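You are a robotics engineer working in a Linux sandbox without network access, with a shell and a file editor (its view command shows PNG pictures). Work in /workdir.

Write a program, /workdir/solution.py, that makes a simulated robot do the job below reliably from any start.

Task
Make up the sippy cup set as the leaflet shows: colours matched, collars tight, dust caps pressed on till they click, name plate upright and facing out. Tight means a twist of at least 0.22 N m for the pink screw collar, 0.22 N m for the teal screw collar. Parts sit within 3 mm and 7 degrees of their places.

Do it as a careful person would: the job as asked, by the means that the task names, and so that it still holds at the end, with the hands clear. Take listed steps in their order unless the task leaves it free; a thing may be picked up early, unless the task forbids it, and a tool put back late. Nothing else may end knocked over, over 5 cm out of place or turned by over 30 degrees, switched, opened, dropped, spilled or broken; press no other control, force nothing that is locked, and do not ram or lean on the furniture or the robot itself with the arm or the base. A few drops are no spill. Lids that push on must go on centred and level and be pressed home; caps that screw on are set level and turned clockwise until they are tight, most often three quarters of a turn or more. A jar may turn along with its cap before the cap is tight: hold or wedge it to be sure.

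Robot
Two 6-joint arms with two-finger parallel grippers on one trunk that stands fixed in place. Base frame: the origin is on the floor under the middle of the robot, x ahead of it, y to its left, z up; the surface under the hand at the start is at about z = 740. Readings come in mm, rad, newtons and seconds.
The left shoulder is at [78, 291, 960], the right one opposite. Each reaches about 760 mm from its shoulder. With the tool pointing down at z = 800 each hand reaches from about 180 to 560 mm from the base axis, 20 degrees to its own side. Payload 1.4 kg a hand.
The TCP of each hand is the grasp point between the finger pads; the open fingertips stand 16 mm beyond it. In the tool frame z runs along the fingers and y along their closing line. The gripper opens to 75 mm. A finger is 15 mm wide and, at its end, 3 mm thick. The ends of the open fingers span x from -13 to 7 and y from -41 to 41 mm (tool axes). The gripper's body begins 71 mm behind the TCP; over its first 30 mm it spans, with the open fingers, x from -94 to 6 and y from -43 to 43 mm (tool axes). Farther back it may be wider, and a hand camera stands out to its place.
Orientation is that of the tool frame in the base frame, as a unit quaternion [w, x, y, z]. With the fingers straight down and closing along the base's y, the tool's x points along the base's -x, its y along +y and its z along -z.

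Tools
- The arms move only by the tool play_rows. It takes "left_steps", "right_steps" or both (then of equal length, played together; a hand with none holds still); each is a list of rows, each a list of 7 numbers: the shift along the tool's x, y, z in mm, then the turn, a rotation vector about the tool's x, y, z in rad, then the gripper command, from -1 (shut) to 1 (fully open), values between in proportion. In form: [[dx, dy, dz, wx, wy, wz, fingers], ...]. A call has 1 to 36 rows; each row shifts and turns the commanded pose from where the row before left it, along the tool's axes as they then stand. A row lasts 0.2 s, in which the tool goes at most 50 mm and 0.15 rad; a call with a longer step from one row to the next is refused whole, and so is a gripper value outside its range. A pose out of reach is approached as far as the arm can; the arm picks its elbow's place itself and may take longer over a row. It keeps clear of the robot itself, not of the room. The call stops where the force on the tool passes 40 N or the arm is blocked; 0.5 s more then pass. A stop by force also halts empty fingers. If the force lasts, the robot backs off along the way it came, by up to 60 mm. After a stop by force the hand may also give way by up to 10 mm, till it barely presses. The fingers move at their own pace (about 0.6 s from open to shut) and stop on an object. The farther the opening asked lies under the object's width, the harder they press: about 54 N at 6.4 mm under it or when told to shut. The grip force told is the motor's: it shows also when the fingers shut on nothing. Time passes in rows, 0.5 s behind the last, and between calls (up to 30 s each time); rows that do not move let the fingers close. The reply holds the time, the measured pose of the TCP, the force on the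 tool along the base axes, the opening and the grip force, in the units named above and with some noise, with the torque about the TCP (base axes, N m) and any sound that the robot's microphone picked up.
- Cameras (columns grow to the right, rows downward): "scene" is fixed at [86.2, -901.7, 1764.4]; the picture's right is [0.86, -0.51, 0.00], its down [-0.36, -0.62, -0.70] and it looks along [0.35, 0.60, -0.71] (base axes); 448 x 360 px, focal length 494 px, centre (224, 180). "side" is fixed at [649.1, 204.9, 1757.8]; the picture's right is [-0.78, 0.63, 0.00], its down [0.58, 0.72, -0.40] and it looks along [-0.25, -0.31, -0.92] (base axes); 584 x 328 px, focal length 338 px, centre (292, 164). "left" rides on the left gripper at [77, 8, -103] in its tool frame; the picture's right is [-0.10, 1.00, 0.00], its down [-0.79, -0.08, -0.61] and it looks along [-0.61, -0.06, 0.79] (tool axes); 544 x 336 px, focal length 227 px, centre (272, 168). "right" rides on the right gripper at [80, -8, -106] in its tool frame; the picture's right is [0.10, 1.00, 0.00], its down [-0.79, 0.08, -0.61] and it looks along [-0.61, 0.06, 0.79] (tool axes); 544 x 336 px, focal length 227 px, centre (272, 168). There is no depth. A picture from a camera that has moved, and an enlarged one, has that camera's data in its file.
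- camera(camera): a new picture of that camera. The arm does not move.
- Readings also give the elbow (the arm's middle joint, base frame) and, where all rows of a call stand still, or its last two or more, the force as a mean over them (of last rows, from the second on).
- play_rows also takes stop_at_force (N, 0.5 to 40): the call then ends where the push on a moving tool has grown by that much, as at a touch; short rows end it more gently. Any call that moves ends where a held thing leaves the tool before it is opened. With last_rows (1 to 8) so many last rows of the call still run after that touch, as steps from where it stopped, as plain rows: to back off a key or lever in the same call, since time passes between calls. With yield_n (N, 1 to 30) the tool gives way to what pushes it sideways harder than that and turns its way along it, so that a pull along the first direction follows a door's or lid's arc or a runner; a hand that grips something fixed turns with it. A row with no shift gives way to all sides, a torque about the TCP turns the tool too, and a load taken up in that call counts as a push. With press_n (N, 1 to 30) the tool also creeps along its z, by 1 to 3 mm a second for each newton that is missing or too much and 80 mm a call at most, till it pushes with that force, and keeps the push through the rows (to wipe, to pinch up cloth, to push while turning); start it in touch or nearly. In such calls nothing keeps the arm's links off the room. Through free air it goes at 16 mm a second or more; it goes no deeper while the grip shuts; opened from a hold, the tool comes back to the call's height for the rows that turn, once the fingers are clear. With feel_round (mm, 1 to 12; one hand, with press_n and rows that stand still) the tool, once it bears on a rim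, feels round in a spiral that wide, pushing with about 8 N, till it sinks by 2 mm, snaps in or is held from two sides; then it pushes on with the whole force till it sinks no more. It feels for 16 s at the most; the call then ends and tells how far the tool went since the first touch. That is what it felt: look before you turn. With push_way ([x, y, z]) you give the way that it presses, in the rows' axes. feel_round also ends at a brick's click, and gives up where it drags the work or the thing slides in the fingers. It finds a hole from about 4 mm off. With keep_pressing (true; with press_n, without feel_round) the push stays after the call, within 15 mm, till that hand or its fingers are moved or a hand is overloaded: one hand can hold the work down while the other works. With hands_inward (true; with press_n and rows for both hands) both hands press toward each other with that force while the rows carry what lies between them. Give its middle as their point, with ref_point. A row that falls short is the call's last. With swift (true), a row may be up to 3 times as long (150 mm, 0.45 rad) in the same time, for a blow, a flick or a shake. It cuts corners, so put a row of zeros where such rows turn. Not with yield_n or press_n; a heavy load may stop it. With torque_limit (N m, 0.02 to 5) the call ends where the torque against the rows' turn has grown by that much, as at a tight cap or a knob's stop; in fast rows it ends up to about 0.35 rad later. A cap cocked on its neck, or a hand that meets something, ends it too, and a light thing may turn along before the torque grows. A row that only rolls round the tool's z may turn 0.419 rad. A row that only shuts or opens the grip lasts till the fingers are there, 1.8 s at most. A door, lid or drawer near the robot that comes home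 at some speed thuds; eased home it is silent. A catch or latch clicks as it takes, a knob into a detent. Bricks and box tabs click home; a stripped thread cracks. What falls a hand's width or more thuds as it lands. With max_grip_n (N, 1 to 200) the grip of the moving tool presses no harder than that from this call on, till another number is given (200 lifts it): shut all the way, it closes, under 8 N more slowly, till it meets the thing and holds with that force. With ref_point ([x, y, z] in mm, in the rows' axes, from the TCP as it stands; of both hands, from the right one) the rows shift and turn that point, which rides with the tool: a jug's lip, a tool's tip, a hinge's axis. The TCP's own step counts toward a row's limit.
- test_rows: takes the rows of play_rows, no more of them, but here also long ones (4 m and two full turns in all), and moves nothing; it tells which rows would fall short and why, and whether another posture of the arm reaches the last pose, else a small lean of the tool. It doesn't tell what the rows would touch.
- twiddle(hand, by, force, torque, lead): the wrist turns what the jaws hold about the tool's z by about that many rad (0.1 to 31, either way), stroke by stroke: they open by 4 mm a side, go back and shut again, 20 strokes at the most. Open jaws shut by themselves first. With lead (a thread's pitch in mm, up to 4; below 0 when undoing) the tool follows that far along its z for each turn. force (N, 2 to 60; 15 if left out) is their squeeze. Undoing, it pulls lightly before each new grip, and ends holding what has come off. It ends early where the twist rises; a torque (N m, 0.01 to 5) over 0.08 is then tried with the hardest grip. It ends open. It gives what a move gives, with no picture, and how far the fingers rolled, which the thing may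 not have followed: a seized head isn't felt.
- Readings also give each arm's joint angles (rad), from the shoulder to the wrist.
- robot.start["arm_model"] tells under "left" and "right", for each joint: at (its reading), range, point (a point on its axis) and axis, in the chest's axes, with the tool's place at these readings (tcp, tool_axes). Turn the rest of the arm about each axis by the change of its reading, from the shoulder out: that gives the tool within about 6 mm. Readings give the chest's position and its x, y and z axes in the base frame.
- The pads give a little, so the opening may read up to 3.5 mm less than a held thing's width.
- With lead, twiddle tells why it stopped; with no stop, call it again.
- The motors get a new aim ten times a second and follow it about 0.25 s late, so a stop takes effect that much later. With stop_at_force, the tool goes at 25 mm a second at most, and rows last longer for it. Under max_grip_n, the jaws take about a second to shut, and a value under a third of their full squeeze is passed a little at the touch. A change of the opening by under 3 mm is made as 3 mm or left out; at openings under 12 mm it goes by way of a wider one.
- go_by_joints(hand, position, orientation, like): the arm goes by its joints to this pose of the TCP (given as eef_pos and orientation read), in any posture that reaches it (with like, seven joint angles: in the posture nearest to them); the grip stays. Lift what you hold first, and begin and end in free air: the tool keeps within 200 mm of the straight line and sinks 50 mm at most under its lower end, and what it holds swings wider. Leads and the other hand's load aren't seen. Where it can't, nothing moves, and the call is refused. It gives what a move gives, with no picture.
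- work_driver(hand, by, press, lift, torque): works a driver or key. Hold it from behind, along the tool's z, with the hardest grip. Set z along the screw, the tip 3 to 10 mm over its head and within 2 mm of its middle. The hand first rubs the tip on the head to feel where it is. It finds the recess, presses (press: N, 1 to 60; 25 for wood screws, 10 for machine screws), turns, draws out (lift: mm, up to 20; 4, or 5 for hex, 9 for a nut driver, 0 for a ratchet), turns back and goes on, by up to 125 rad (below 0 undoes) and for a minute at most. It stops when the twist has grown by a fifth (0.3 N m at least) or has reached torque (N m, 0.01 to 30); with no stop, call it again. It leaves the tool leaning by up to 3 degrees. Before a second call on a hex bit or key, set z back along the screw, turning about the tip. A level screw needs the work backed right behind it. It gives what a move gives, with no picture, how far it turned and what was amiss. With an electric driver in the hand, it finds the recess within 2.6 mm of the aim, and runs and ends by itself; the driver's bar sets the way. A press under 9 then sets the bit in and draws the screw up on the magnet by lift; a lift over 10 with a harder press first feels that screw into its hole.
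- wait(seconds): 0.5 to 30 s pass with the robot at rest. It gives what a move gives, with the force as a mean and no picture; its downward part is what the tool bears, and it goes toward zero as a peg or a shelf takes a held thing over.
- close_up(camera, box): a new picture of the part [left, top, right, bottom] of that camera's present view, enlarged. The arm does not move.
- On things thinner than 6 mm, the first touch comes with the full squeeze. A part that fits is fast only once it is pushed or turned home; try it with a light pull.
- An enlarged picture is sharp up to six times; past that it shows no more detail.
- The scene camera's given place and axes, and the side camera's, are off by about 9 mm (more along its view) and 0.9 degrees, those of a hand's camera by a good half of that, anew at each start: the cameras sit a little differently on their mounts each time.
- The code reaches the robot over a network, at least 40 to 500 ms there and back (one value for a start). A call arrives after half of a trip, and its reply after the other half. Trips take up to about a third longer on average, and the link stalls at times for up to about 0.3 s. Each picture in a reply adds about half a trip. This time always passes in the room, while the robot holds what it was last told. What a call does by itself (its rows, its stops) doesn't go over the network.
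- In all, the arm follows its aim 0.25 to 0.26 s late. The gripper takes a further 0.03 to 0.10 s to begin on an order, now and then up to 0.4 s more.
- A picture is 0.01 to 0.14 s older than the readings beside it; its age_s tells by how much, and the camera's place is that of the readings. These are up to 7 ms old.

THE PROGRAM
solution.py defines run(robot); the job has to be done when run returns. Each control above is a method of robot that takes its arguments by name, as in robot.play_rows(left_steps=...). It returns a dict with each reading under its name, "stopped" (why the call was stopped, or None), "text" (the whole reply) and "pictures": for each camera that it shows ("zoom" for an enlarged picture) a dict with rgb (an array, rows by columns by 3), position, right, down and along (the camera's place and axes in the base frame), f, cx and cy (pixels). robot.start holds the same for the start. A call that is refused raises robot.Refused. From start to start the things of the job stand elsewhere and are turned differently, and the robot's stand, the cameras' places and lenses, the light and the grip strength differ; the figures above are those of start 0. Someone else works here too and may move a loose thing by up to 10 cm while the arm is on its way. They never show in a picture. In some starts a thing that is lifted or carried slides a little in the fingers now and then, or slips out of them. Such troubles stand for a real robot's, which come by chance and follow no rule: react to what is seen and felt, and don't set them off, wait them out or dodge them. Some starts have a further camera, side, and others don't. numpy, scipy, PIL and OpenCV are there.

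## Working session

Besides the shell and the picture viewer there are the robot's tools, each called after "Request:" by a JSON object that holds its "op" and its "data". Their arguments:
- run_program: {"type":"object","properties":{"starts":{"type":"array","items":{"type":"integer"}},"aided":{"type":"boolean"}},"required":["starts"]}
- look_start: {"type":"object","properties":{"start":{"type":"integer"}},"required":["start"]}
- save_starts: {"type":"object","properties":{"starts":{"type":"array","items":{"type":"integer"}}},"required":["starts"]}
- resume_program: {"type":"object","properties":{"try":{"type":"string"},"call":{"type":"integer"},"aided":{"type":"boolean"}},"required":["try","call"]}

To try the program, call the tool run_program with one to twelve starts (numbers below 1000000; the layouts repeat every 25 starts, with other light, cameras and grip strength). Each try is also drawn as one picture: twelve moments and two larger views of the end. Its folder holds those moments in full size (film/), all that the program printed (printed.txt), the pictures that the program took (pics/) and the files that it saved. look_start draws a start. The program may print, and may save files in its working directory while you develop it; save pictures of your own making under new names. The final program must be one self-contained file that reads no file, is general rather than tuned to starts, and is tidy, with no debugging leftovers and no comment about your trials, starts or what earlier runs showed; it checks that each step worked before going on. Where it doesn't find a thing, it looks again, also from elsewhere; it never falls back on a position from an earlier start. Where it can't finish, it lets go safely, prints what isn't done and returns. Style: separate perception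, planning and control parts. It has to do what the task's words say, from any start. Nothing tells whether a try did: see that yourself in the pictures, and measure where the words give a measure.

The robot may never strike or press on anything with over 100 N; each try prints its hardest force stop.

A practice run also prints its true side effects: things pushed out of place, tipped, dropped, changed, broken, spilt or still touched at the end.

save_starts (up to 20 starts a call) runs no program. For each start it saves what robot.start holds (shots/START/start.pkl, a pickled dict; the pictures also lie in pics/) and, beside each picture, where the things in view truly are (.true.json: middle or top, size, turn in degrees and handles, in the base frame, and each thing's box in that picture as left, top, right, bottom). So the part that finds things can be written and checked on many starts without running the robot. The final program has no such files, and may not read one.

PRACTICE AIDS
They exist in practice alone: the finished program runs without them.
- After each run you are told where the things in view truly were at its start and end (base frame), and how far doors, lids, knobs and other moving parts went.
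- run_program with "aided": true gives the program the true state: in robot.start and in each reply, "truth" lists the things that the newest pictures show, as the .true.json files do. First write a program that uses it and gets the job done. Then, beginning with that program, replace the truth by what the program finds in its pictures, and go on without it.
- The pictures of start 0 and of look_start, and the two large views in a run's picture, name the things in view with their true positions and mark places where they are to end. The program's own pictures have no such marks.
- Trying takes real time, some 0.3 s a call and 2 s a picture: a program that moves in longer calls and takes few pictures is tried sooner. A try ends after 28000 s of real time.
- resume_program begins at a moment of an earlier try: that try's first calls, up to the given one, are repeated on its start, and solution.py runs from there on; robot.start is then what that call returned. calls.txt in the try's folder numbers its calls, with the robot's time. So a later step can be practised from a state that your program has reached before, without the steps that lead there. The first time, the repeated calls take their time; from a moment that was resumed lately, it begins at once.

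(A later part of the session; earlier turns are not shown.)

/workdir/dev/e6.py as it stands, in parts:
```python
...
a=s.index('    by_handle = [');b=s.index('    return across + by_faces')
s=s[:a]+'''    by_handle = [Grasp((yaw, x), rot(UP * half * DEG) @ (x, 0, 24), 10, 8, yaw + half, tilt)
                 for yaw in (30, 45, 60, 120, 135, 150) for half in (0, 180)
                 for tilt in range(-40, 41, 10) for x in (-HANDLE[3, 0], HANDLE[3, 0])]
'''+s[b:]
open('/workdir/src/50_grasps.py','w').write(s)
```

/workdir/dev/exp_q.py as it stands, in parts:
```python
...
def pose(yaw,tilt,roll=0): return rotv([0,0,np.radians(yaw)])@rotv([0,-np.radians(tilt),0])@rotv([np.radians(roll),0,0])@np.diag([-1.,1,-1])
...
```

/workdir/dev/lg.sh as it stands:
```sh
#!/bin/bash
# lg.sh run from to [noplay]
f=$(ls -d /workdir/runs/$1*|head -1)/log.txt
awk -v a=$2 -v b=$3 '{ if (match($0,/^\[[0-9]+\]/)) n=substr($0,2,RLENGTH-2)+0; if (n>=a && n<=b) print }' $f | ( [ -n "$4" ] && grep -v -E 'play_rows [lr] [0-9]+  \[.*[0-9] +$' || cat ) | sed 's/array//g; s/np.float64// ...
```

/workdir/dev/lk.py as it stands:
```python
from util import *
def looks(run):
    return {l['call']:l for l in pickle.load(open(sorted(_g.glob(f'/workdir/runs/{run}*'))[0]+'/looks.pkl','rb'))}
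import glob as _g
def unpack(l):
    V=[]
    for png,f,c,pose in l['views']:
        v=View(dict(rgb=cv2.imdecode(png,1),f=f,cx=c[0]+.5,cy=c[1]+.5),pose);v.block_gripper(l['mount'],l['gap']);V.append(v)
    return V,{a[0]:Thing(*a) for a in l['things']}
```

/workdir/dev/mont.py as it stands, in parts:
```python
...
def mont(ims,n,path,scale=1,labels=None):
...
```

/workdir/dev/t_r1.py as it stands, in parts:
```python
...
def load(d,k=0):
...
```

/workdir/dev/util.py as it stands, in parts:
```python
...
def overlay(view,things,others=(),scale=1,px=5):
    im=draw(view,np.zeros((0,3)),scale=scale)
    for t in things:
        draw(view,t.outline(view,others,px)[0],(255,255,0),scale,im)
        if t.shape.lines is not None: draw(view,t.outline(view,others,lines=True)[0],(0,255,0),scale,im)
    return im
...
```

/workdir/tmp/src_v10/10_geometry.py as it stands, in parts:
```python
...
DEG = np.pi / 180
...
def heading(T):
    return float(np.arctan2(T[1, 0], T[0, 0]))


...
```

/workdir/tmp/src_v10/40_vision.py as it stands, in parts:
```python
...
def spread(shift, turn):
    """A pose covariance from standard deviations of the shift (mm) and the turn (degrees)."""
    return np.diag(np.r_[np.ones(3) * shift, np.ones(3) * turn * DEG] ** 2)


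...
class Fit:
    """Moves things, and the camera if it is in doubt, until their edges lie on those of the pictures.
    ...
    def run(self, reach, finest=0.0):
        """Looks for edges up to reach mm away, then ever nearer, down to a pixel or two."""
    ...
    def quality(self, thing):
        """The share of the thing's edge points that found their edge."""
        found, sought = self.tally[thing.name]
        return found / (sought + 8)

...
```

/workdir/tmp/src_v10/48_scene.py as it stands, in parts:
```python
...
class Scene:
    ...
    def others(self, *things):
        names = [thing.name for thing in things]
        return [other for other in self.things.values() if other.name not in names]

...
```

View /workdir/runs/037_start208/film.png

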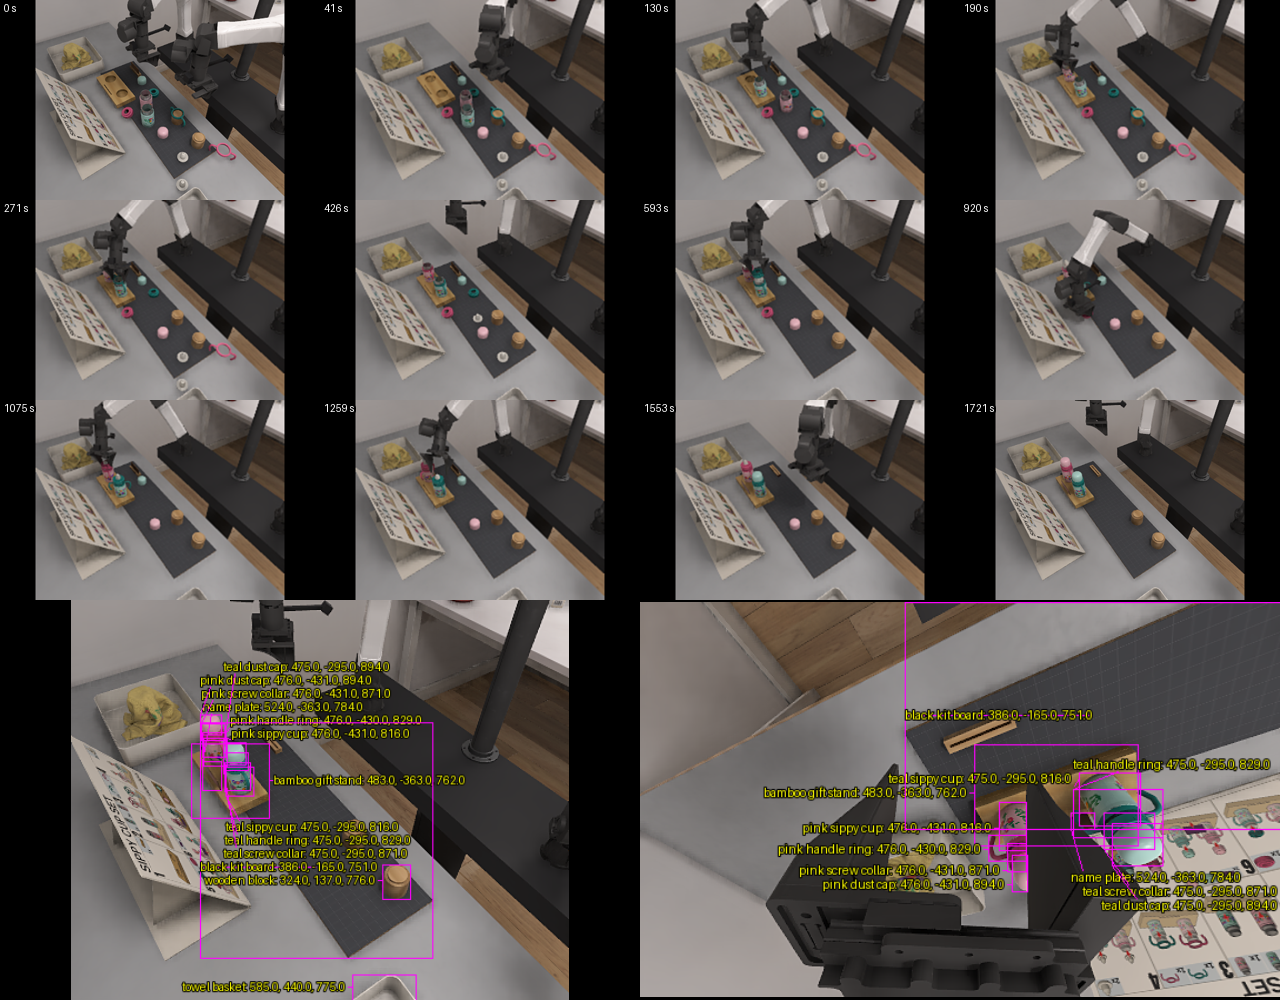

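```bash
cd /workdir && W=175 dev/lg.sh 037_start263 0 165 noplay | head -90; ls runs/037_start263 | head -40
```

```text
[0] STEP cup teal
[0] > survey 
[0] > travel 'right' [230. -430. 1000.]
[1] > travel 'left' [305. 250. 980.]
[3] > travel 'left' [305. 430. 980.]
[5] > travel 'left' [305. 70. 980.]
[7] > travel 'left' [440. 250. 975.]
[9] > travel 'left' [430. 70. 975.]
[11] > travel 'left' [440. 420. 975.]
[13] > travel 'left' [227.6 432.3 1005.8]
[14] > travel 'right' [305. -250. 980.]
[16] > travel 'right' [305. -430. 980.]
[18] > travel 'right' [305. -70. 980.]
[20] > travel 'right' [440. -250. 975.]
[22] > travel 'right' [430. -70. 975.]
[24] > travel 'right' [440. -420. 975.]
[26] find stand [470.5 -314.9 749 ] 0 was None
[26] find block 1 [355.9 185.7 755.7] 2 was None
[26] find block 2 None None was None
[26] find teal cup [453.6 -21.5 742.7] 2 was None
[26] find pink cup [462.6 -114.5 749 ] 0 was None
[26] find teal ring [361.7 44.7 793.3] 3 was None
[26] find pink ring None None was None
[26] find teal collar [368 -175 749.] 0 was None
[26] find pink collar [359.2 -77.9 746.2] 6 was None
[26] find teal cap [369.9 -277.8 749 ] 0 was None
[26] find pink cap [455.8 85.1 749 ] 0 was None
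[26] find teal spout [487.1 263.1 751.6] 16 was None
[26] find pink spout None None was None
[26] find plate [349.9 -385.1 749 ] 0 was None
[26] find block 2 None None was None
[26] find pink ring None None was None
[26] find pink spout None None was None
[26] > travel 'right' [212.8 -433.5 999 ]
[27] > travel 'left' [290.8 203.3 993.9]
[29] > travel 'left' [291.8 381.8 991 ]
[31] > travel 'left' [289.8 25.1 994.7]
[33] > travel 'left' [423  201  986.8]
[35] > travel 'left' [411.7 23.8 987 ]
[37] > travel 'left' [424.4 369.3 984.6]
[39] > travel 'left' [218.4 436.7 1010.1]
[40] > travel 'right' [288.1 -303.9 980 ]
[42] > travel 'right' [287.8 -487.4 979.2]
[44] > travel 'right' [286.1 -121.2 979.8]
[46] > travel 'right' [423  -303.9 977.7]
[48] > travel 'right' [411.7 -122  977.3]
[50] > travel 'right' [423.2 -476.5 976.7]
[52] find stand [470.4 -311.6 749 ] 0 was [470.5 -314.9 749 ]
[52] find block 1 None None was [355.9 185.7 755.7]
[52] find block 2 None None was None
[52] find teal cup [451.1 -23.3 745.4] 3 was [453.6 -21.5 742.7]
[52] find teal ring [367.1 46.5 788.1] 29 was [361.7 44.7 793.3]
[52] find pink ring None None was None
[52] find teal spout [485.7 254.1 753.1] 31 was [487.1 263.1 751.6]
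[52] find pink spout [576.9 212.7 740 ] 0 was None
[52] find block 1 None None was None
[52] find block 2 None None was None
[52] find pink ring None None was None
[52] > travel 'right' [212.7 -432.2 999 ]
[53] > travel 'left' [294.9 313.5 992.5]
[55] > travel 'left' [295.5 492.7 989.5]
[57] > travel 'left' [294.7 133.6 993.8]
[59] > travel 'left' [427.3 313.7 983.8]
[61] > travel 'left' [417.6 134.4 986 ]
[63] > travel 'left' [428  482.7 980.3]
[65] MISHAPno board slid [-5.7 4.2 0 0 0 -0.5]
[65] > travel 'left' [218.3 435.3 1010 ]
[66] > travel 'right' [287.6 -195.7 981.2]
[68] > travel 'right' [288.2 -378.2 980.5]
[70] > travel 'right' [285.7 -14.7 980.3]
[72] > travel 'right' [421.6 -195.4 977.1]
[74] > travel 'right' [410.3 -14.6 975.4]
[76] > travel 'right' [422.4 -367.1 977.6]
[78] MISHAPno board slid [4.2 -0.2 0 0 0 0.8]
[78] find stand [470 -310.9 749 ] 0 was [469.7 -307.3 749 ]
[78] find block 1 None None was None
[78] find block 2 None None was None
[78] find teal cup [451.2 -23.7 749 ] 0 was [449.1 -19.2 745.4]
[78] find pink cup [462.5 -114.6 749 ] 0 was [459.3 -112.1 749 ]
[78] find teal ring [361.4 47.4 792.4] 6 was [364.8 50.3 788.1]
[78] find pink ring [344.1 256.6 789.9] 5 was None
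[78] find teal collar [368.1 -175.3 749 ] 0 was [366.8 -171.5 749 ]
[78] find pink collar [359.8 -78.7 745.8] 1 was [357 -75 747.1]
[78] find pink cap [458.7 91.7 746 ] 14 was [454 90.1 749 ]
[78] find teal spout [488.4 259 746.7] 30 was [485.7 254.1 753.1]
[78] find pink spout [580 213.4 736 ] 1 was [576.9 212.7 740 ]
[78] find block 1 None None was None
[78] find block 2 None None was None
[78] > approach 'right' 'teal cup' 52 21 0 0 [451.2 -23.7 749 ] 0
[78] > travel 'right' [439  -53.5 902.5]
calls.txt
dbg
film
film.png
log.txt
looks.pkl
pics
printed.txt
solution.py
start.pkl
state_1106.pkl
state_1339.pkl
state_1358.pkl
state_1377.pkl
state_1439.pkl
state_1508.pkl
state_1573.pkl
state_1577.pkl
state_1580.pkl
state_162.pkl
state_298.pkl
state_340.pkl
state_343.pkl
state_425.pkl
state_619.pkl
state_710.pkl
state_81.pkl
state_837.pkl
state_927.pkl
survey_107.pkl
survey_133.pkl
survey_159.pkl
survey_188.pkl
survey_214.pkl
survey_240.pkl
survey_26.pkl
survey_369.pkl
survey_395.pkl
survey_421.pkl
survey_450.pkl
```

```bash
cd /workdir && cat src/44_calibration.py src/49_eye.py
```

```text
# ======================================================================
# Perception: where a hand truly is, given what its motors read.
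# ======================================================================

class Calibration:
    """Learns the gap between an arm's readings and the truth from located pictures.

    The gap is a sum of geometric faults (joint offsets, link lengths, the seats of the arm and of
    the camera) and of a rest that is alike only in like postures.
    """

    MEMORY = 70
    REST = spread(1.3, 0.25)
    NOISE = spread(0.3, 0.07)

    def __init__(self, linkage, told_mount):
        self.linkage, self.told_mount, self.mount = linkage, told_mount, told_mount
        self.sights, self.solver, self.true_linkage = [], None, copy.copy(linkage)

    @property
    def is_learned(self):
        return len(self.sights) > 8

    def faults(self, reading):
        """The posture, the camera as read, and the camera's step for one standard deviation of each fault."""
        q = self.linkage.inverse(reading[None])
        camera = reading @ self.told_mount
        links = [T[0] for T in self.linkage.links(q)]

        def shift(way, size):
            return np.r_[way, 0, 0, 0] * size

        def turn(axis, point, degrees):
            return np.r_[np.cross(axis, camera[:3, 3] - point), axis] * degrees * DEG

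        faults = [shift(way, size) for way, size in zip(np.eye(3), (15, 15, 4))]
        faults += [turn(way, self.linkage.base, 1.5) for way in np.eye(3)]
        faults += [f for way in camera[:3, :3].T for f in (shift(way, 6), turn(way, camera[:3, 3], 0.7))]
        for T, axis, point, angle in zip(links, self.linkage.axes, self.linkage.points, q[0] - self.linkage.rest):
            hinge = turn(T[:3, :3] @ axis, apply(T, point), 1)
            faults += [2 * hinge, 0.8 * angle * hinge]
            faults += [f for way in T[:3, :3].T for f in (shift(way, 1.5), turn(way, apply(T, point), 0.3))]
        return q[0], camera, np.array(faults).T

    def kinship(self, q, faults, other_q, other_faults):
        apart = np.sum((q - other_q) ** 2)
        return faults @ other_faults.T + self.REST * (0.7 * np.exp(-apart / 0.3) + 0.3 * np.exp(-apart / 0.02))

    def learn(self, reading, camera, doubt):
        q, told, faults = self.faults(reading)
        self.sights.append((q, faults, difference(camera, told), 4 * doubt + self.NOISE))
        if len(self.sights) > self.MEMORY:
            del self.sights[self.MEMORY // 4]
        K = np.block([[self.kinship(*a[:2], *b[:2]) + a[3] * (a is b) for b in self.sights] for a in self.sights])
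        self.solver = linalg.cho_factor(K)
        self.weights = linalg.cho_solve(self.solver, np.concatenate([s[2] for s in self.sights]))
        self.fit_offsets()

    def fit_offsets(self):
        """Sums the gap up in two offsets of the linkage, which is near enough for planning."""
        readings = self.linkage.forward(np.array([sight[0] for sight in self.sights]))
        tools = [nudged(T @ self.told_mount, sight[2]) @ inv(self.mount) for T, sight in zip(readings, self.sights)]
        weights = np.repeat([1.0, 150.0], 3)
        slopes = [weights[:, None] * np.c_[lever(T[:3, 3]), linalg.block_diag(T[:3, :3], T[:3, :3])] for T in tools]
        gaps = [weights * difference(reading, tool) for reading, tool in zip(readings, tools)]
        slopes, gaps = np.vstack([*slopes, 0.15 * np.diag(np.tile(weights, 2))]), np.concatenate([*gaps, np.zeros(12)])
        steps = np.linalg.lstsq(slopes, gaps, rcond=None)[0].reshape(2, 6)
        self.true_linkage.base_offset, self.true_linkage.tool_offset = (nudged(np.eye(4), step) for step in steps)

    def camera(self, reading):
        """The camera's true pose at a reading, and its doubt."""
        q, told, faults = self.faults(reading)
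        doubt = self.kinship(q, faults, q, faults) + self.NOISE
        if not self.sights:
            return told, doubt
        kin = np.hstack([self.kinship(q, faults, *s[:2]) for s in self.sights])
        return nudged(told, kin @ self.weights), doubt - kin @ linalg.cho_solve(self.solver, kin.T)

    def tool(self, reading):
        return self.camera(reading)[0] @ inv(self.mount)

    def reading(self, tool):
        """What the motors read when the tool is truly at this pose."""
        reading = tool
        for _ in range(4):
            reading = tool @ inv(self.tool(reading)) @ reading
        return reading

    def fit_mount(self, views):
        """Finds the camera's true seat on the hand from the open fingers in its pictures."""
        views = [copy.copy(v) for v in views]
        fingers = Thing("fingers", "fingers", np.eye(4))
        for view in views:
            view.pose, view.mount, view.blocked = self.told_mount, None, np.zeros_like(view.blocked)
        P, T = fingers.outline(views[0])
        shifts = np.array(list(itertools.product(np.arange(-18, 19, 1.5), repeat=3)))
        uv = views[0].project(P - shifts[:, None])[0]
        light = cv2.GaussianBlur(np.percentile([np.log(v.rgb.mean(-1) + 15) for v in views], 75, axis=0), (0, 0), 1.2)
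        slope = views[0].sample(np.dstack([cv2.Sobel(light, -1, 1, 0), cv2.Sobel(light, -1, 0, 1)]) / 8, uv)
        normal = views[0].across(P, T)[1]
        scores = np.sum(np.abs(np.sum(slope * normal, -1)) / (np.linalg.norm(slope, axis=-1) + 0.08), axis=1)
        for view in views:
            view.pose = shifted(self.told_mount, shifts[np.argmax(scores - np.sum(shifts ** 2, 1) / 100)])
        Fit(views, [fingers], (), spread(6, 0.5) / len(views), {"camera": self.told_mount}).run(2.5)
        self.mount = views[0].pose


def locate_camera(view, board, others, doubt):
    """Fits a view's camera to the board, from several guesses if it is in much doubt. Gives the best fit."""
    prior = view.pose
    offset = lever(view.on_level(view.centre * [1, 0.5], BOARD_Z) - view.eye)
    blur = np.sqrt(np.trace((offset @ doubt @ offset.T)[:3, :3]))
    guesses = [prior]
    P, T = board.outline(view, others, 12)
    if blur > 5 and len(P):
        steps = draws(doubt, 2500)
        scores = edge_scores(view, P, T, stepped(P, -steps, view.eye), 3.0)
        guesses += [nudged(prior, steps[i]) for i in np.argsort(-scores)[:8]]
    fits = []
    for guess in guesses:
        view.pose = guess
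        fit = Fit([view], [board], others, doubt, {"camera": prior}).run(np.clip(1.5 * blur, 4, 14))
        fits.append((fit, view.pose))
    fit, view.pose = max(fits, key=lambda entry: entry[0].support - entry[0].strain)
    return fit


def board_slide(view, prior, board, others, doubt, fit):
    """The level motion that the board has made, if that explains a poor fit of it; otherwise None."""
    if fit.quality(board) > PLAIN_FIT:
        return None
    view, offset = copy.copy(view), lever(view.eye - board.middle)
    view.pose = prior
    loose = locate_camera(view, board, others, doubt + offset @ spread((7, 7, 0), (0, 0, 1)) @ offset.T)
    if loose.quality(board) < PLAIN_FIT or loose.support < 1.3 * fit.support + 5:
        return None
    spot = view.on_level(view.centre, BOARD_Z)
    motion = prior @ inv(view.pose)
    return shifted(turned(np.eye(4), UP * heading(motion), spot), (apply(motion, spot) - spot) * [1, 1, 0])


def guess_board(views):
    """The board's rough pose: where the table looks black from most views."""
    xs, ys = np.arange(150, 760, 5.0), np.arange(-800, 800, 5.0)
    P = np.stack(np.meshgrid(xs, ys, [BOARD_Z], indexing="ij"), -1)[:, :, 0]
    black, seen = np.zeros(P.shape[:2]), np.full(P.shape[:2], 0.5)
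    for view in views:
        uv, shown = view.project(P)[0], view.shows(P)
        coloured = sum(view.tint(c) for c in ("wood", "pink", "teal", "pale pink", "pale teal"))
        black += shown * view.sample(2 * view.tint("black") - 1 + np.minimum(coloured, 1), uv)
        seen += shown
    best = None
    for yaw in np.radians(np.arange(-135, -44, 1.5)):
        outline = np.zeros((161, 161), np.float32)
        corners = np.array([(-1, -1, 0), (1, -1, 0), (1, 1, 0), (-1, 1, 0)]) * BOARD_SIZE / 2 @ rot(UP * yaw).T
        cv2.fillConvexPoly(outline, np.round((corners[:, 1::-1] / 5 + 80) * 16).astype(np.int32), 1, shift=4)
        votes = cv2.filter2D((black / seen).astype(np.float32), -1, outline, borderType=cv2.BORDER_CONSTANT)
        if best is None or votes.max() > best[0]:
            best = votes.max(), P[np.unravel_index(votes.argmax(), votes.shape)], yaw
    return level_frame(*best[1], best[2])
# ======================================================================
# Perception: what a hand's camera tells.
# ======================================================================

class Eye:
    """The camera on one hand. It keeps track of where that hand truly is."""

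    def __init__(self, robot, arm, scene):
        self.robot, self.arm, self.scene = robot, arm, scene
        told_mount = inv(arm.reading) @ View(robot.start["pictures"][arm.side]).pose
        self.calibration = Calibration(arm.linkage, told_mount)
        self.balance, self.fix = 1.0, np.eye(4)

    @property
    def tool(self):
        return self.fix @ self.calibration.tool(self.arm.reading)

    def reading_for(self, tool):
        return self.calibration.reading(inv(self.fix) @ tool)

    def picture(self):
        return self.robot.camera(camera=self.arm.side)["pictures"][self.arm.side]

    def adapt(self, pictures):
        """Learns the camera's colour cast and its seat on the hand, from pictures taken with open fingers."""
        self.balance = np.median([white_balance(picture["rgb"]) for picture in pictures], axis=0)
        self.calibration.fit_mount([View(picture, None, self.balance) for picture in pictures])

    def view(self, picture, pose=None):
        view = View(picture, pose, self.balance)
        view.block_gripper(self.calibration.mount, self.arm.gap)
        return view

    def locate(self, picture, reading, others):
        """Makes a view of a picture by finding its camera from the board. Gives it with the camera's doubt."""
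        prior, doubt = self.calibration.camera(reading)
        view, board = self.view(picture, prior), self.scene.things["board"]
        fit = locate_camera(view, board, others, doubt)
        slide = board_slide(view, prior, board, others, doubt, fit) if self.calibration.is_learned else None
        if slide is not None:
            self.scene.move_board(slide)
            view.pose = prior
            fit = locate_camera(view, board, others, doubt)
        return view, fit.doubt()

    def overview(self, picture, reading):
        view, doubt = self.locate(picture, reading, self.scene.others())
        self.calibration.learn(reading, view.pose, doubt)
        return view

    def close_up(self, view, P):
        """An enlarged view of these points."""
        uv = view.project(P)[0]
        middle, half = (uv.min(0) + uv.max(0)) / 2, np.maximum(np.ptp(uv, axis=0) / 2 + 14, 45)
        middle = np.clip(middle, 30, view.size - 30)
        box = [int(v) for v in (*np.maximum(middle - half, 0), *np.minimum(middle + half, view.size))]
        return self.view(self.robot.close_up(camera=self.arm.side, box=box)["pictures"]["zoom"], view.pose)

    def follow(self, stack, steps, views, load, doubt):
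        """Tracks a thing, with others that stand on it. Gives the fit's quality and the camera's doubt."""
        scene, thing = self.scene, stack[0]
        whole, ground = grouped(stack), [scene.things["board"]]
        if scene.is_on_stand(thing):
            rest = grouped([part for part in scene.stack(scene.things["stand"]) if part not in stack])
            ground.append(rest.at(rest.pose))
        quality, doubt = track(whole, steps, views, ground, scene.others(*stack) + load, doubt)
        thing.pose = unspun(whole.pose, thing.pose) if thing.kind in ROUND else whole.pose
        if thing.kind == "stand":
            scene.carry_riders()
        return quality, doubt

    def look(self, target=None, held=None, steps=(), spot=None):
        """Measures the camera, a held thing and a target, near a spot on it. Tells whether the target is there."""
        scene, mount = self.scene, self.calibration.mount
        load = [held.at(self.tool @ held.pose)] if held else []
        view, doubt = self.locate(self.picture(), self.arm.reading, scene.others() + load)
        if target and scene.is_on_stand(target):
            doubt = self.follow(scene.stack(scene.things["stand"]), PUSHED, [view], load, doubt)[1]
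        P = [apply(view.pose @ inv(mount), held.skin)] if held else []
        if target:
            P.append(target.skin if spot is None else target.skin[np.linalg.norm(target.skin - spot, axis=1) < 55])
        views = [self.close_up(view, np.vstack(P)), view]
        if held:
            held.pose = track_held(held, views[0], mount, scene.others())[1]
            load = [held.at(view.pose @ inv(mount) @ held.pose)]
        there = True
        if target:
            if target.kind == "ring" and target.name in scene.riders:
                target.pose = spun(target, views, scene.others())
            stack = scene.stack(target) if target.kind == "cup" else [target]
            quality, doubt = self.follow(stack, steps, views, load, doubt)
            there = quality >= BELIEVABLE * (0.7 if target.name in scene.riders else 1)
            if target.name not in scene.riders and target.kind not in ("stand", "spout", "plate"):
                there = there and colour_share(target, views[:1], scene.others() + load) > 0.15
        scene.watch(view, target, load)
        self.calibration.learn(self.arm.reading, view.pose, doubt)
        self.fix = view.pose @ inv(self.calibration.camera(self.arm.reading)[0])
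        return there
```

```bash
cd /workdir && cat dev/t_r1.py; cat dev/mont.py; cat src/48_scene.py
```

```text
from sv import *
def load(d,k=0):
    f=sorted(G.glob(d+'/survey_*.pkl'),key=lambda s:int(s.split('_')[-1][:-4]))[k];VV,things,riders,out=pickle.load(open(f,'rb'));V=[]
    for png,f,c,pose,mount in VV:
        v=View(dict(rgb=cv2.imdecode(png,1),f=f,cx=c[0]+.5,cy=c[1]+.5),pose);v.block_gripper(mount,75);V.append(v)
    sc=Scene();sc.things={a[0]:Thing(*a) for a in things};sc.riders=riders;sc.clutter.outside=out
    if int(d.split('/')[-1][:3])<=30:
        for t in sc.others():
            if t.kind=='ring': t.pose=t.pose@frame(UP*46)
        sc.riders={n:p@frame(UP*46) if 'ring' in n else p for n,p in riders.items()}
    return sc,V
if __name__=='__main__':
  ims=[]
  for n in ('029_start163','029_start188','029_start213','026_start138'):
    sc,V=load('/workdir/runs/'+n);B=sc.things['board'].pose;W=level_frame(435,-115,BOARD_Z,-np.pi/2)@inv(B)
    for t in kit():
        if t.name=='pink ring':
            others=sc.others(t);H=hunches(t,V,others,sc.clutter);print(n,'hunches',apply(W,H).round().tolist())
            C=candidates(t,V,others,H)
            for s,c in C[:4]: print('   %.2f'%s,apply(W,c.middle),round(lean(c.pose)/DEG),round(heading(W@c.pose)/DEG))
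            c=C[0][1];near=best_views(V,c.middle,others)
            print('   q',Fit(near,[c.at(c.pose)if 0 else c],others).run(2).quality(c),'col',colour_share(c,near,others),'hover',clearance(c.skin,others).min(),[V.index(v) for v in near])
            for v in near:
                im=overlay(v,[c],others,3);u=(v.project(c.middle)[0]*3).astype(int);im=np.pad(im,((150,150),(150,150),(0,0)));ims.append(im[u[1]:u[1]+300,u[0]:u[0]+300])
            ims+=[np.zeros((300,300,3),'u1')]*(4-len(near))
            break
        sc.find(t,V)
    print('   blocks',[apply(W,t.middle) for t in sc.others() if t.kind=='block'])
  mont(ims,4,'/workdir/tmp/a.png')
import cv2,numpy as np,pickle,sys
def mont(ims,n,path,scale=1,labels=None):
    ims=[np.ascontiguousarray(i) for i in ims]
    h=max(i.shape[0] for i in ims);w=max(i.shape[1] for i in ims)
    out=[]
    for k,i in enumerate(ims):
        c=np.zeros((h,w,3),np.uint8);c[:i.shape[0],:i.shape[1]]=i[:,:,::-1]
        if scale!=1:c=cv2.resize(c,None,fx=scale,fy=scale,interpolation=cv2.INTER_AREA if scale<1 else cv2.INTER_CUBIC)
        cv2.putText(c,str(labels[k] if labels else k),(4,16),0,0.5,(0,255,255),1);out.append(c)
    while len(out)%n: out.append(np.zeros_like(out[0]))
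    cv2.imwrite(path,np.vstack([np.hstack(out[i:i+n]) for i in range(0,len(out),n)]))
if __name__=='__main__':
    st,L=pickle.load(open(sys.argv[1]+'/log.pkl','rb'))
    idx=eval(sys.argv[2]) if len(sys.argv)>2 else range(len(L))
    mont([L[i]['pic']['rgb'] for i in idx],int(sys.argv[3]) if len(sys.argv)>3 else 3,'/workdir/tmp/a.png',float(sys.argv[4]) if len(sys.argv)>4 else 1,[f"{i} {L[i]['tag']}" for i in idx])
# ======================================================================
# Perception: all that is known about the table.
# ======================================================================

COLOURS = ("teal", "pink")
# How much a part may differ from where its seat says it is, along and about its own axes.
PLAY = {"ring": spread((1, 1, 0.5), (0.5, 0.5, 4)), "collar": spread((1, 1, 1.5), (0.2, 0.2, 1)),
        "cap": spread(1, (2, 2, 1)), "plate": spread((0.5, 0.7, 0.2), (1.5, 0.2, 0.3))}
NO_PLAY = spread((1, 1, 0.2), (0.1, 0.1, 1))


def seated(thing, pose):
    """A thing on a seat, with the play that it has there."""
    axes = linalg.block_diag(pose[:3, :3], pose[:3, :3])
    return thing.at(pose, axes @ PLAY.get(thing.kind, NO_PLAY) @ axes.T)


def is_over(thing, base, size):
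    return np.all(np.abs(apply(inv(base.pose), thing.middle)[:2]) < np.array(size[:2]) / 2)


def holder_seats(scene):
    return [scene.things["board"].pose @ level_frame(*HOLDER_AT, yaw) for yaw in (0, np.pi)]


def kit():
    """The things to find, the big ones first because they hide the others. A spout is named after its cup."""
    things = [Thing("stand", "stand", colour="wood")]
    things += [Thing(f"block {n}", "block", colour="wood") for n in (1, 2)]
    for kind, shade in (("cup", "pale "), ("ring", ""), ("collar", ""), ("cap", "pale ")):
        things += [Thing(f"{colour} {kind}", kind, colour=shade + colour) for colour in COLOURS]
    things += [Thing(f"{colour} spout", "spout", colour="white") for colour in COLOURS]
    return things + [Thing("plate", "plate", colour="purple")]


class Scene:
    """The things whose place is known, by name. The parts that are in the set ride on the stand."""

    def __init__(self):
        self.things, self.riders, self.clutter = {}, {}, Clutter([])
        self.strayed, self.stale = set(), True

    def others(self, *things):
        names = [thing.name for thing in things]
        return [other for other in self.things.values() if other.name not in names]

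    def put(self, thing):
        known = self.things.setdefault(thing.name, thing)
        known.pose, known.doubt = thing.pose, thing.doubt
        return known

    def remove(self, thing):
        self.things.pop(thing.name, None)
        self.riders.pop(thing.name, None)

    def mount(self, thing, pose):
        self.put(seated(thing, pose))
        self.riders[thing.name] = inv(self.things["stand"].pose) @ pose

    def carry_riders(self):
        for name, seat in self.riders.items():
            self.things[name].pose = self.things["stand"].pose @ seat

    def stack(self, thing):
        """A thing, and the parts of the set that stand on it if it is the stand or a cup."""
        riders = [self.things[name] for name in self.riders if name != thing.name]
        if thing.kind == "cup" and thing.name in self.riders:
            return [thing] + [rider for rider in riders if rider.name.split()[0] == thing.name.split()[0]]
        return [thing] + riders * (thing.kind == "stand")

    def is_on_stand(self, thing):
        stand = self.things.get("stand", thing)
        return stand is not thing and is_over(thing, stand, STAND_SIZE)

    def move_board(self, motion):
        """Notes that the board has slid, with all that is on it."""
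        board = self.things["board"]
        for thing in [thing for thing in self.others() if is_over(thing, board, BOARD_SIZE)]:
            thing.pose = motion @ thing.pose

    def watch(self, view, target, load):
        """Notes that the scene is stale if a bystander has left its place, once for each of them."""
        for thing in self.others():
            loose = thing.kind not in ("board", "plate") and thing.name not in self.riders
            if loose and thing is not target and thing.name not in self.strayed:
                if has_strayed(thing, view, self.others() + load):
                    self.strayed.add(thing.name)
                    self.stale = True

    def seat(self, thing):
        """The name of what a part goes on, and the part's pose in the frame of that."""
        colour = thing.name.split()[0]
        if thing.kind == "plate":
            return "stand", frame((0, SLOT_Y, SLOT_FLOOR))
        if thing.kind == "cup":
            return "stand", frame((*WELLS[colour], WELL_FLOOR))
        anchor, height = SEATS[thing.kind]
        return f"{colour} {anchor}", frame(UP * height)

    def searches(self, thing, views):
        """Ever wider searches for a thing. Each gives the score that is good enough for it, and its finds."""
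        others = self.others(thing)

        def tried(guesses, reach, turn=2):
            seen = [(guess, best_views(views, guess.middle, others)) for guess in guesses]
            return [judge(guess, near, others, reach, turn) for guess, near in seen if near]

        anchor, seat = self.seat(thing) if thing.kind not in ("stand", "block") else (None, None)
        seats = [self.things[anchor].pose @ seat] if anchor in {"stand", *self.riders} & self.things.keys() else []
        if thing.kind == "plate":
            yield 1.2 * BELIEVABLE, tried([seated(thing, pose) for pose in holder_seats(self) + seats], 0)
        poses = [self.things[thing.name].pose] if thing.name in self.things else []
        if thing.kind == "block":
            poses += [frame((*t.middle[:2], BOARD_Z)) for t in others if t.kind == "ring" and t.name not in self.riders]
        yield 1.5 * BELIEVABLE, tried(map(thing.at, poses), 2.5)
        yield BELIEVABLE, candidates(thing, views, others, hunches(thing, views, others, self.clutter))
        for on_seat in map(thing.at, seats):
            steps = askew(on_seat) + SPUN * (thing.kind == "ring")
            yield BELIEVABLE, tried([thing.at(on_seat.after(step)) for step in steps], 3, 5)

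    def find(self, thing, views):
        """Looks for a thing in located pictures, and notes where it is or that it is missing."""
        best = BELIEVABLE, None
        for enough, finds in self.searches(thing, views):
            best = max([best, *finds], key=lambda find: find[0])
            if best[0] > enough:
                break
        if best[1]:
            self.put(best[1])
        elif not (thing.kind == "stand" and self.riders):
            self.remove(thing)

    def take_stock(self, views):
        """Finds all the loose things, and then once more those that were hidden by the others."""
        for thing in kit():
            if thing.name not in self.riders:
                self.find(thing, views)
            self.carry_riders()
        for thing in self.missing():
            self.find(thing, views)
        self.stale = False

    def missing(self):
        return [thing for thing in kit() if thing.name not in self.things]
```

```bash
cd /workdir && cat src/46_finding.py
```

```text
# ======================================================================
# Perception: finding a thing in located pictures, however it lies.
# ======================================================================

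# How each kind can come to rest: its tilt about its own x in degrees, and how many headings to try.
RESTS = {
    "stand": [(0, 72)],
    "block": [(0, 1)],
    "cup": [(0, 1), (70, 16), (90, 16), (180, 1)],
    "ring": [(0, 24), (35, 18), (62, 24), (180, 24)],
    "spout": [(0, 1), (22, 6), (50, 8), (120, 12)],
    "collar": [(0, 1), (18, 6), (90, 8), (162, 6), (180, 1)],
    "cap": [(0, 1), (20, 6), (90, 8), (160, 6), (180, 1)],
    "plate": [(90, 24), (-90, 24)],
}
CELL = 6.0
CELLS = np.stack(np.meshgrid(np.arange(180, 800, CELL), np.arange(-720, 720, CELL), [0], indexing="ij"), -1)[:, :, 0]


def clearance(P, things, table=True, enough=50.0):
    """How far each point is from these things and the table, up to enough."""
    gaps = np.minimum(P[..., 2] - TABLE_Z, enough) if table else np.full(P.shape[:-1], float(enough))
    for thing in things:
        offset = P - thing.middle
        near = np.einsum("...i,...i", offset, offset) < (thing.shape.radius + enough) ** 2
        if near.any():
            gaps[near] = np.minimum(gaps[near], thing.distance(P[near]))
    return gaps


def colour_map(views, colour, z):
    """For each cell of the table, the share of views that show this colour at height z."""
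    P = CELLS + [0, 0, z]
    votes, seen = np.zeros(P.shape[:2]), np.full(P.shape[:2], 0.6)
    for view in views:
        uv, depth = view.project(P)
        weight = view.shows(P) * (depth < 520)
        votes += weight * view.sample(view.tint(colour), uv)
        seen += weight
    return votes / seen


class Clutter:
    """The big cream things at the back of the table (the leaflet, baskets), as a wall that slopes away."""

    RIM_HEIGHT, MARGIN = 85.0, 4.0

    def __init__(self, views):
        cream = (colour_map(views, "cream", BOARD_Z) > 0.4) & (CELLS[..., 0] > 350)
        labels = ndimage.label(ndimage.binary_opening(cream, np.ones((3, 3))))[0]
        zone = np.zeros(cream.shape, np.uint8)
        for label in range(1, labels.max() + 1):
            cells = np.argwhere(labels == label)[:, ::-1].astype(np.int32)
            if np.ptp(cells, axis=0).max() * CELL > 100:
                cv2.fillConvexPoly(zone, cv2.convexHull(cells), 1)
        zone = np.maximum.accumulate(zone, axis=0)
        zone[-1] = 1
        self.outside = (ndimage.distance_transform_edt(1 - zone) - ndimage.distance_transform_edt(zone)) * CELL

    def beside(self, P):
        cell = np.clip(np.round((P[..., :2] - CELLS[0, 0, :2]) / CELL), 0, np.array(CELLS.shape[:2]) - 1).astype(int)
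        return self.outside[cell[..., 0], cell[..., 1]]

    def distance(self, P):
        return self.beside(P) - self.MARGIN + np.maximum(P[..., 2] - TABLE_Z - self.RIM_HEIGHT, 0) * 0.6


def hunches(thing, views, others, clutter, most=5):
    """Places where a patch of the thing's colour and size shows from most sides, the likeliest first."""
    size = min(thing.shape.radius, 60) / CELL
    patches = []
    for z in TABLE_Z + np.array([10, 20] if thing.kind == "spout" else [12, 30, 55]):
        share = colour_map(views, thing.colour, z) ** 2 * (clearance(CELLS + [0, 0, z], others) > 2)
        around = cv2.GaussianBlur(share, (0, 0), size * 1.3)
        patches.append(cv2.GaussianBlur(share * (clutter.outside > 2 * CELL), (0, 0), size / 2) - around)
    patch = np.max(patches, axis=0)
    peaks = (patch == ndimage.maximum_filter(patch, 7)) & (patch > max(0.001, 0.05 * patch.max()))
    return CELLS[peaks][np.argsort(-patch[peaks])[:most]] + [0, 0, TABLE_Z + 30]


def best_views(views, place, others, most=4):
    """The views that show most of the room about a place, and from near."""
    P = place + np.array(list(itertools.product((-20, 0, 20), (-20, 0, 20), (-8, 12))))
    worth = np.array([v.sees(P, others).mean() ** 2 * v.f ** 0.5 / length(v.eye - place) for v in views])
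    return [views[i] for i in np.argsort(-worth)[:most] if worth[i] > 0.15 * worth.max()]


def paint(thing, view):
    """Sample points of a thing, and the colour that they should have in this view."""
    P = thing.shape.sparse
    P = apply(thing.pose, P[P[:, 2] < CUP_SHOULDER - 8])
    from_behind = thing.kind == "plate" and apply(inv(thing.pose), view.eye)[1] > 0
    return P, "wood" if from_behind else thing.colour


def colour_share(thing, views, others):
    right, seen = 0.0, 10.0
    for view in views:
        P, colour = paint(thing, view)
        P = P[view.sees(P, [other for other in others if other.name != thing.name])]
        if len(P):
            right, seen = right + view.sample(view.tint(colour), view.project(P)[0]).sum(), seen + len(P)
    return right / seen


def best_step(thing, steps, views, others=(), blur=2.0):
    """Of many small steps, the one that best lays a thing on the edges and on its colour: the score and the pose."""
    edges, colours, edge_count, colour_count = np.zeros(len(steps)), np.zeros(len(steps)), 3, 10
    pivot = thing.hub[:3, 3]
    for view in views:
        zoom = view.f / 230
        P, T = thing.outline(view, others, (7 + thing.shape.radius / 12) * zoom ** 0.7)
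        if len(P):
            edges += edge_scores(view, P, T, stepped(P, steps, pivot), blur * zoom ** 0.7)
            edge_count += len(P)
        P, colour = paint(thing, view)
        P = P[:60][view.sees(P[:60], others)]
        if len(P):
            colours += view.sample(view.tint(colour), view.project(stepped(P, steps, pivot))[0]).sum(1)
            colour_count += len(P)
    scores = edges / edge_count + 0.7 * colours / colour_count
    return scores.max(), thing.after(steps[scores.argmax()])


def settled(thing, doubt, views, others=(), reach=3.0):
    """Fits a thing that may be as far from its pose as the doubt says. Gives the fit's quality and the thing."""
    for share in (0.5, 0.25):
        thing = thing.at(best_step(thing, draws(doubt * share ** 2, 500), views, others, 1.5)[1], doubt)
    return Fit(views, [thing], others).run(reach).quality(thing), thing


def rough_pose(thing, tilt, count, place, levels, views):
    """The best pose near a place, on one of these levels, for one way that the thing can rest; and its score."""
    grid = np.arange(-24, 25, 4.0) * (3.5 if thing.kind == "stand" else 1.5 if thing.shape.radius > 50 else 1)
    steps = np.array(list(itertools.product(grid, grid, np.subtract(levels, TABLE_Z), [0], [0], [0])))
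    trials = []
    for yaw in np.arange(count if thing.kind != "ring" or tilt % 180 else count // 2) * 2 * np.pi / count:
        R = rot(UP * yaw) @ rot([tilt * DEG, 0, 0])
        foot = np.r_[(place - R @ thing.shape.middle)[:2], TABLE_Z - (thing.shape.skin @ R[2]).min()]
        trials.append(best_step(thing.at(frame(foot, R)), steps, views))
    return max(trials, key=lambda r: r[0])


def landed(thing, views, others):
    """The thing moved away from the cameras by as much as it floats, since blur makes it look too near."""
    away = unit(sum(unit(thing.middle - view.eye) for view in views))
    gap = np.clip(clearance(thing.skin, others).min(), 0, 9)
    return thing.at(shifted(thing.pose, away * gap / max(-away[2], 0.6)))


def stood(thing, others):
    """The thing with its doubt, and set exactly level where it plainly stands on a level."""
    if lean(thing.pose) < 7 * DEG and thing.kind not in ("ring", "plate"):
        for level in (TABLE_Z, BOARD_Z):
            pose = turned(thing.pose, rotvec(rot_between(thing.pose[:3, 2], UP)), thing.middle)
            if abs(pose[2, 3] - level) < 3:
                pose[2, 3] = level
                gap = clearance(thing.at(pose).skin, [o for o in others if o.kind == "board"]).min()
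                if abs(gap) < 0.5:
                    return thing.at(pose, spread((2.5, 2.5, 0.1), (0.05, 0.05, 2)))
    return thing.at(thing.pose, spread(2, 3))


def rated(thing, views, others):
    """Fits a thing from very near its pose. Gives how believable the fit is, and the thing."""
    quality = Fit(views, [thing], others).run(2).quality(thing)
    if any(other.kind == thing.kind and length(other.middle - thing.middle) < 20 for other in others):
        return 0.0, thing
    gap = clearance(thing.skin, others).min()
    hover = max(abs(gap) if thing.kind == "block" else gap, TABLE_Z - thing.skin[:, 2].min())
    plain = {"spout": 0.3, "plate": 0.3, "cup": 0.45}.get(thing.kind, 0.6)
    usual = 1.0 if lean(thing.pose) < 35 * DEG else 0.8
    return usual * quality * min(1, colour_share(thing, views, others) / plain) * ramp(hover, 14, 3), thing


def judge(thing, views, others, reach, turn):
    """Fits and rates a thing from a rough pose, or from an exact one if reach is 0."""
    if not reach:
        return rated(thing, views, others)
    thing = settled(thing, spread(reach, turn), views, others, reach * 0.6)[1]
    return max((rated(stood(guess, others), views, others) for guess in (thing, landed(thing, views, others))),
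               key=lambda r: r[0])


def candidates(thing, views, others, places):
    """Believable poses of a thing near these places, with their scores, the best first."""
    rough = []
    for place in places:
        near, levels = best_views(views, place, others), [TABLE_Z, BOARD_Z]
        levels += [t.pose[2, 3] + STAND_SIZE[2] for t in others if t.kind == "stand" and t.distance(place[None]) < 20]
        for tilt, count in RESTS[thing.kind] if near else ():
            score, pose = rough_pose(thing, tilt, count, place, levels, near)
            rough.append((score * (1.2 if tilt < 30 else 1), pose, near))
    rough = sorted(rough, key=lambda r: -r[0])[:8]
    reach, turn = {"stand": (12, 3), "block": (6, 3)}.get(thing.kind, (6, 12))
    return sorted((judge(thing.at(pose), near, others, reach, turn) for _, pose, near in rough), key=lambda r: -r[0])
```

```bash
cd /workdir && cat > dev/t_v1.py <<'E'
from t_r1 import *
import sys
d='/workdir/runs/'+sys.argv[1]
sc,V=load(d,int(sys.argv[2]))
B=sc.things['board'];print('board',B.pose[:3,3],heading(B.pose)/DEG)
ims=[overlay(v,[B]+[t for t in sc.others() if t.kind!='board'],sc.others(),1) for v in V[:12]]
for v in V[:12]:
    f=Fit([v],[B],sc.others(),spread(.3,.05),{"camera":v.pose});f.run(2)
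    print(v.eye,'q %.2f sup %.0f'%(f.quality(B),f.support))
mont(ims,3,'/workdir/tmp/a.png')
E
dev/py t_v1.py 037_start263 0; grep -n "def overlay" -A14 dev/sv.py
```

```text
board [ 420. -115.  749.] -90.0
[ 217.35  262.48 1100.44] q 0.43 sup 107
[ 213.22  425.89 1092.51] q 0.47 sup 59
[ 207.86  101.41 1088.9 ] q 0.43 sup 144
[ 310.27  258.64 1044.04] q 0.53 sup 61
[ 305.04  100.39 1047.81] q 0.38 sup 57
[ 305.3   418.   1039.81] q 0.50 sup 32
[ 207.52 -257.64 1086.72] q 0.52 sup 291
[ 202.5  -428.51 1086.03] q 0.43 sup 174
[ 206.06  -91.98 1080.29] q 0.46 sup 243
[ 301.44 -257.54 1042.31] q 0.37 sup 52
[ 298.16 -100.1  1040.99] q 0.52 sup 130
[ 302.57 -417.72 1036.12] q 0.37 sup 32
```

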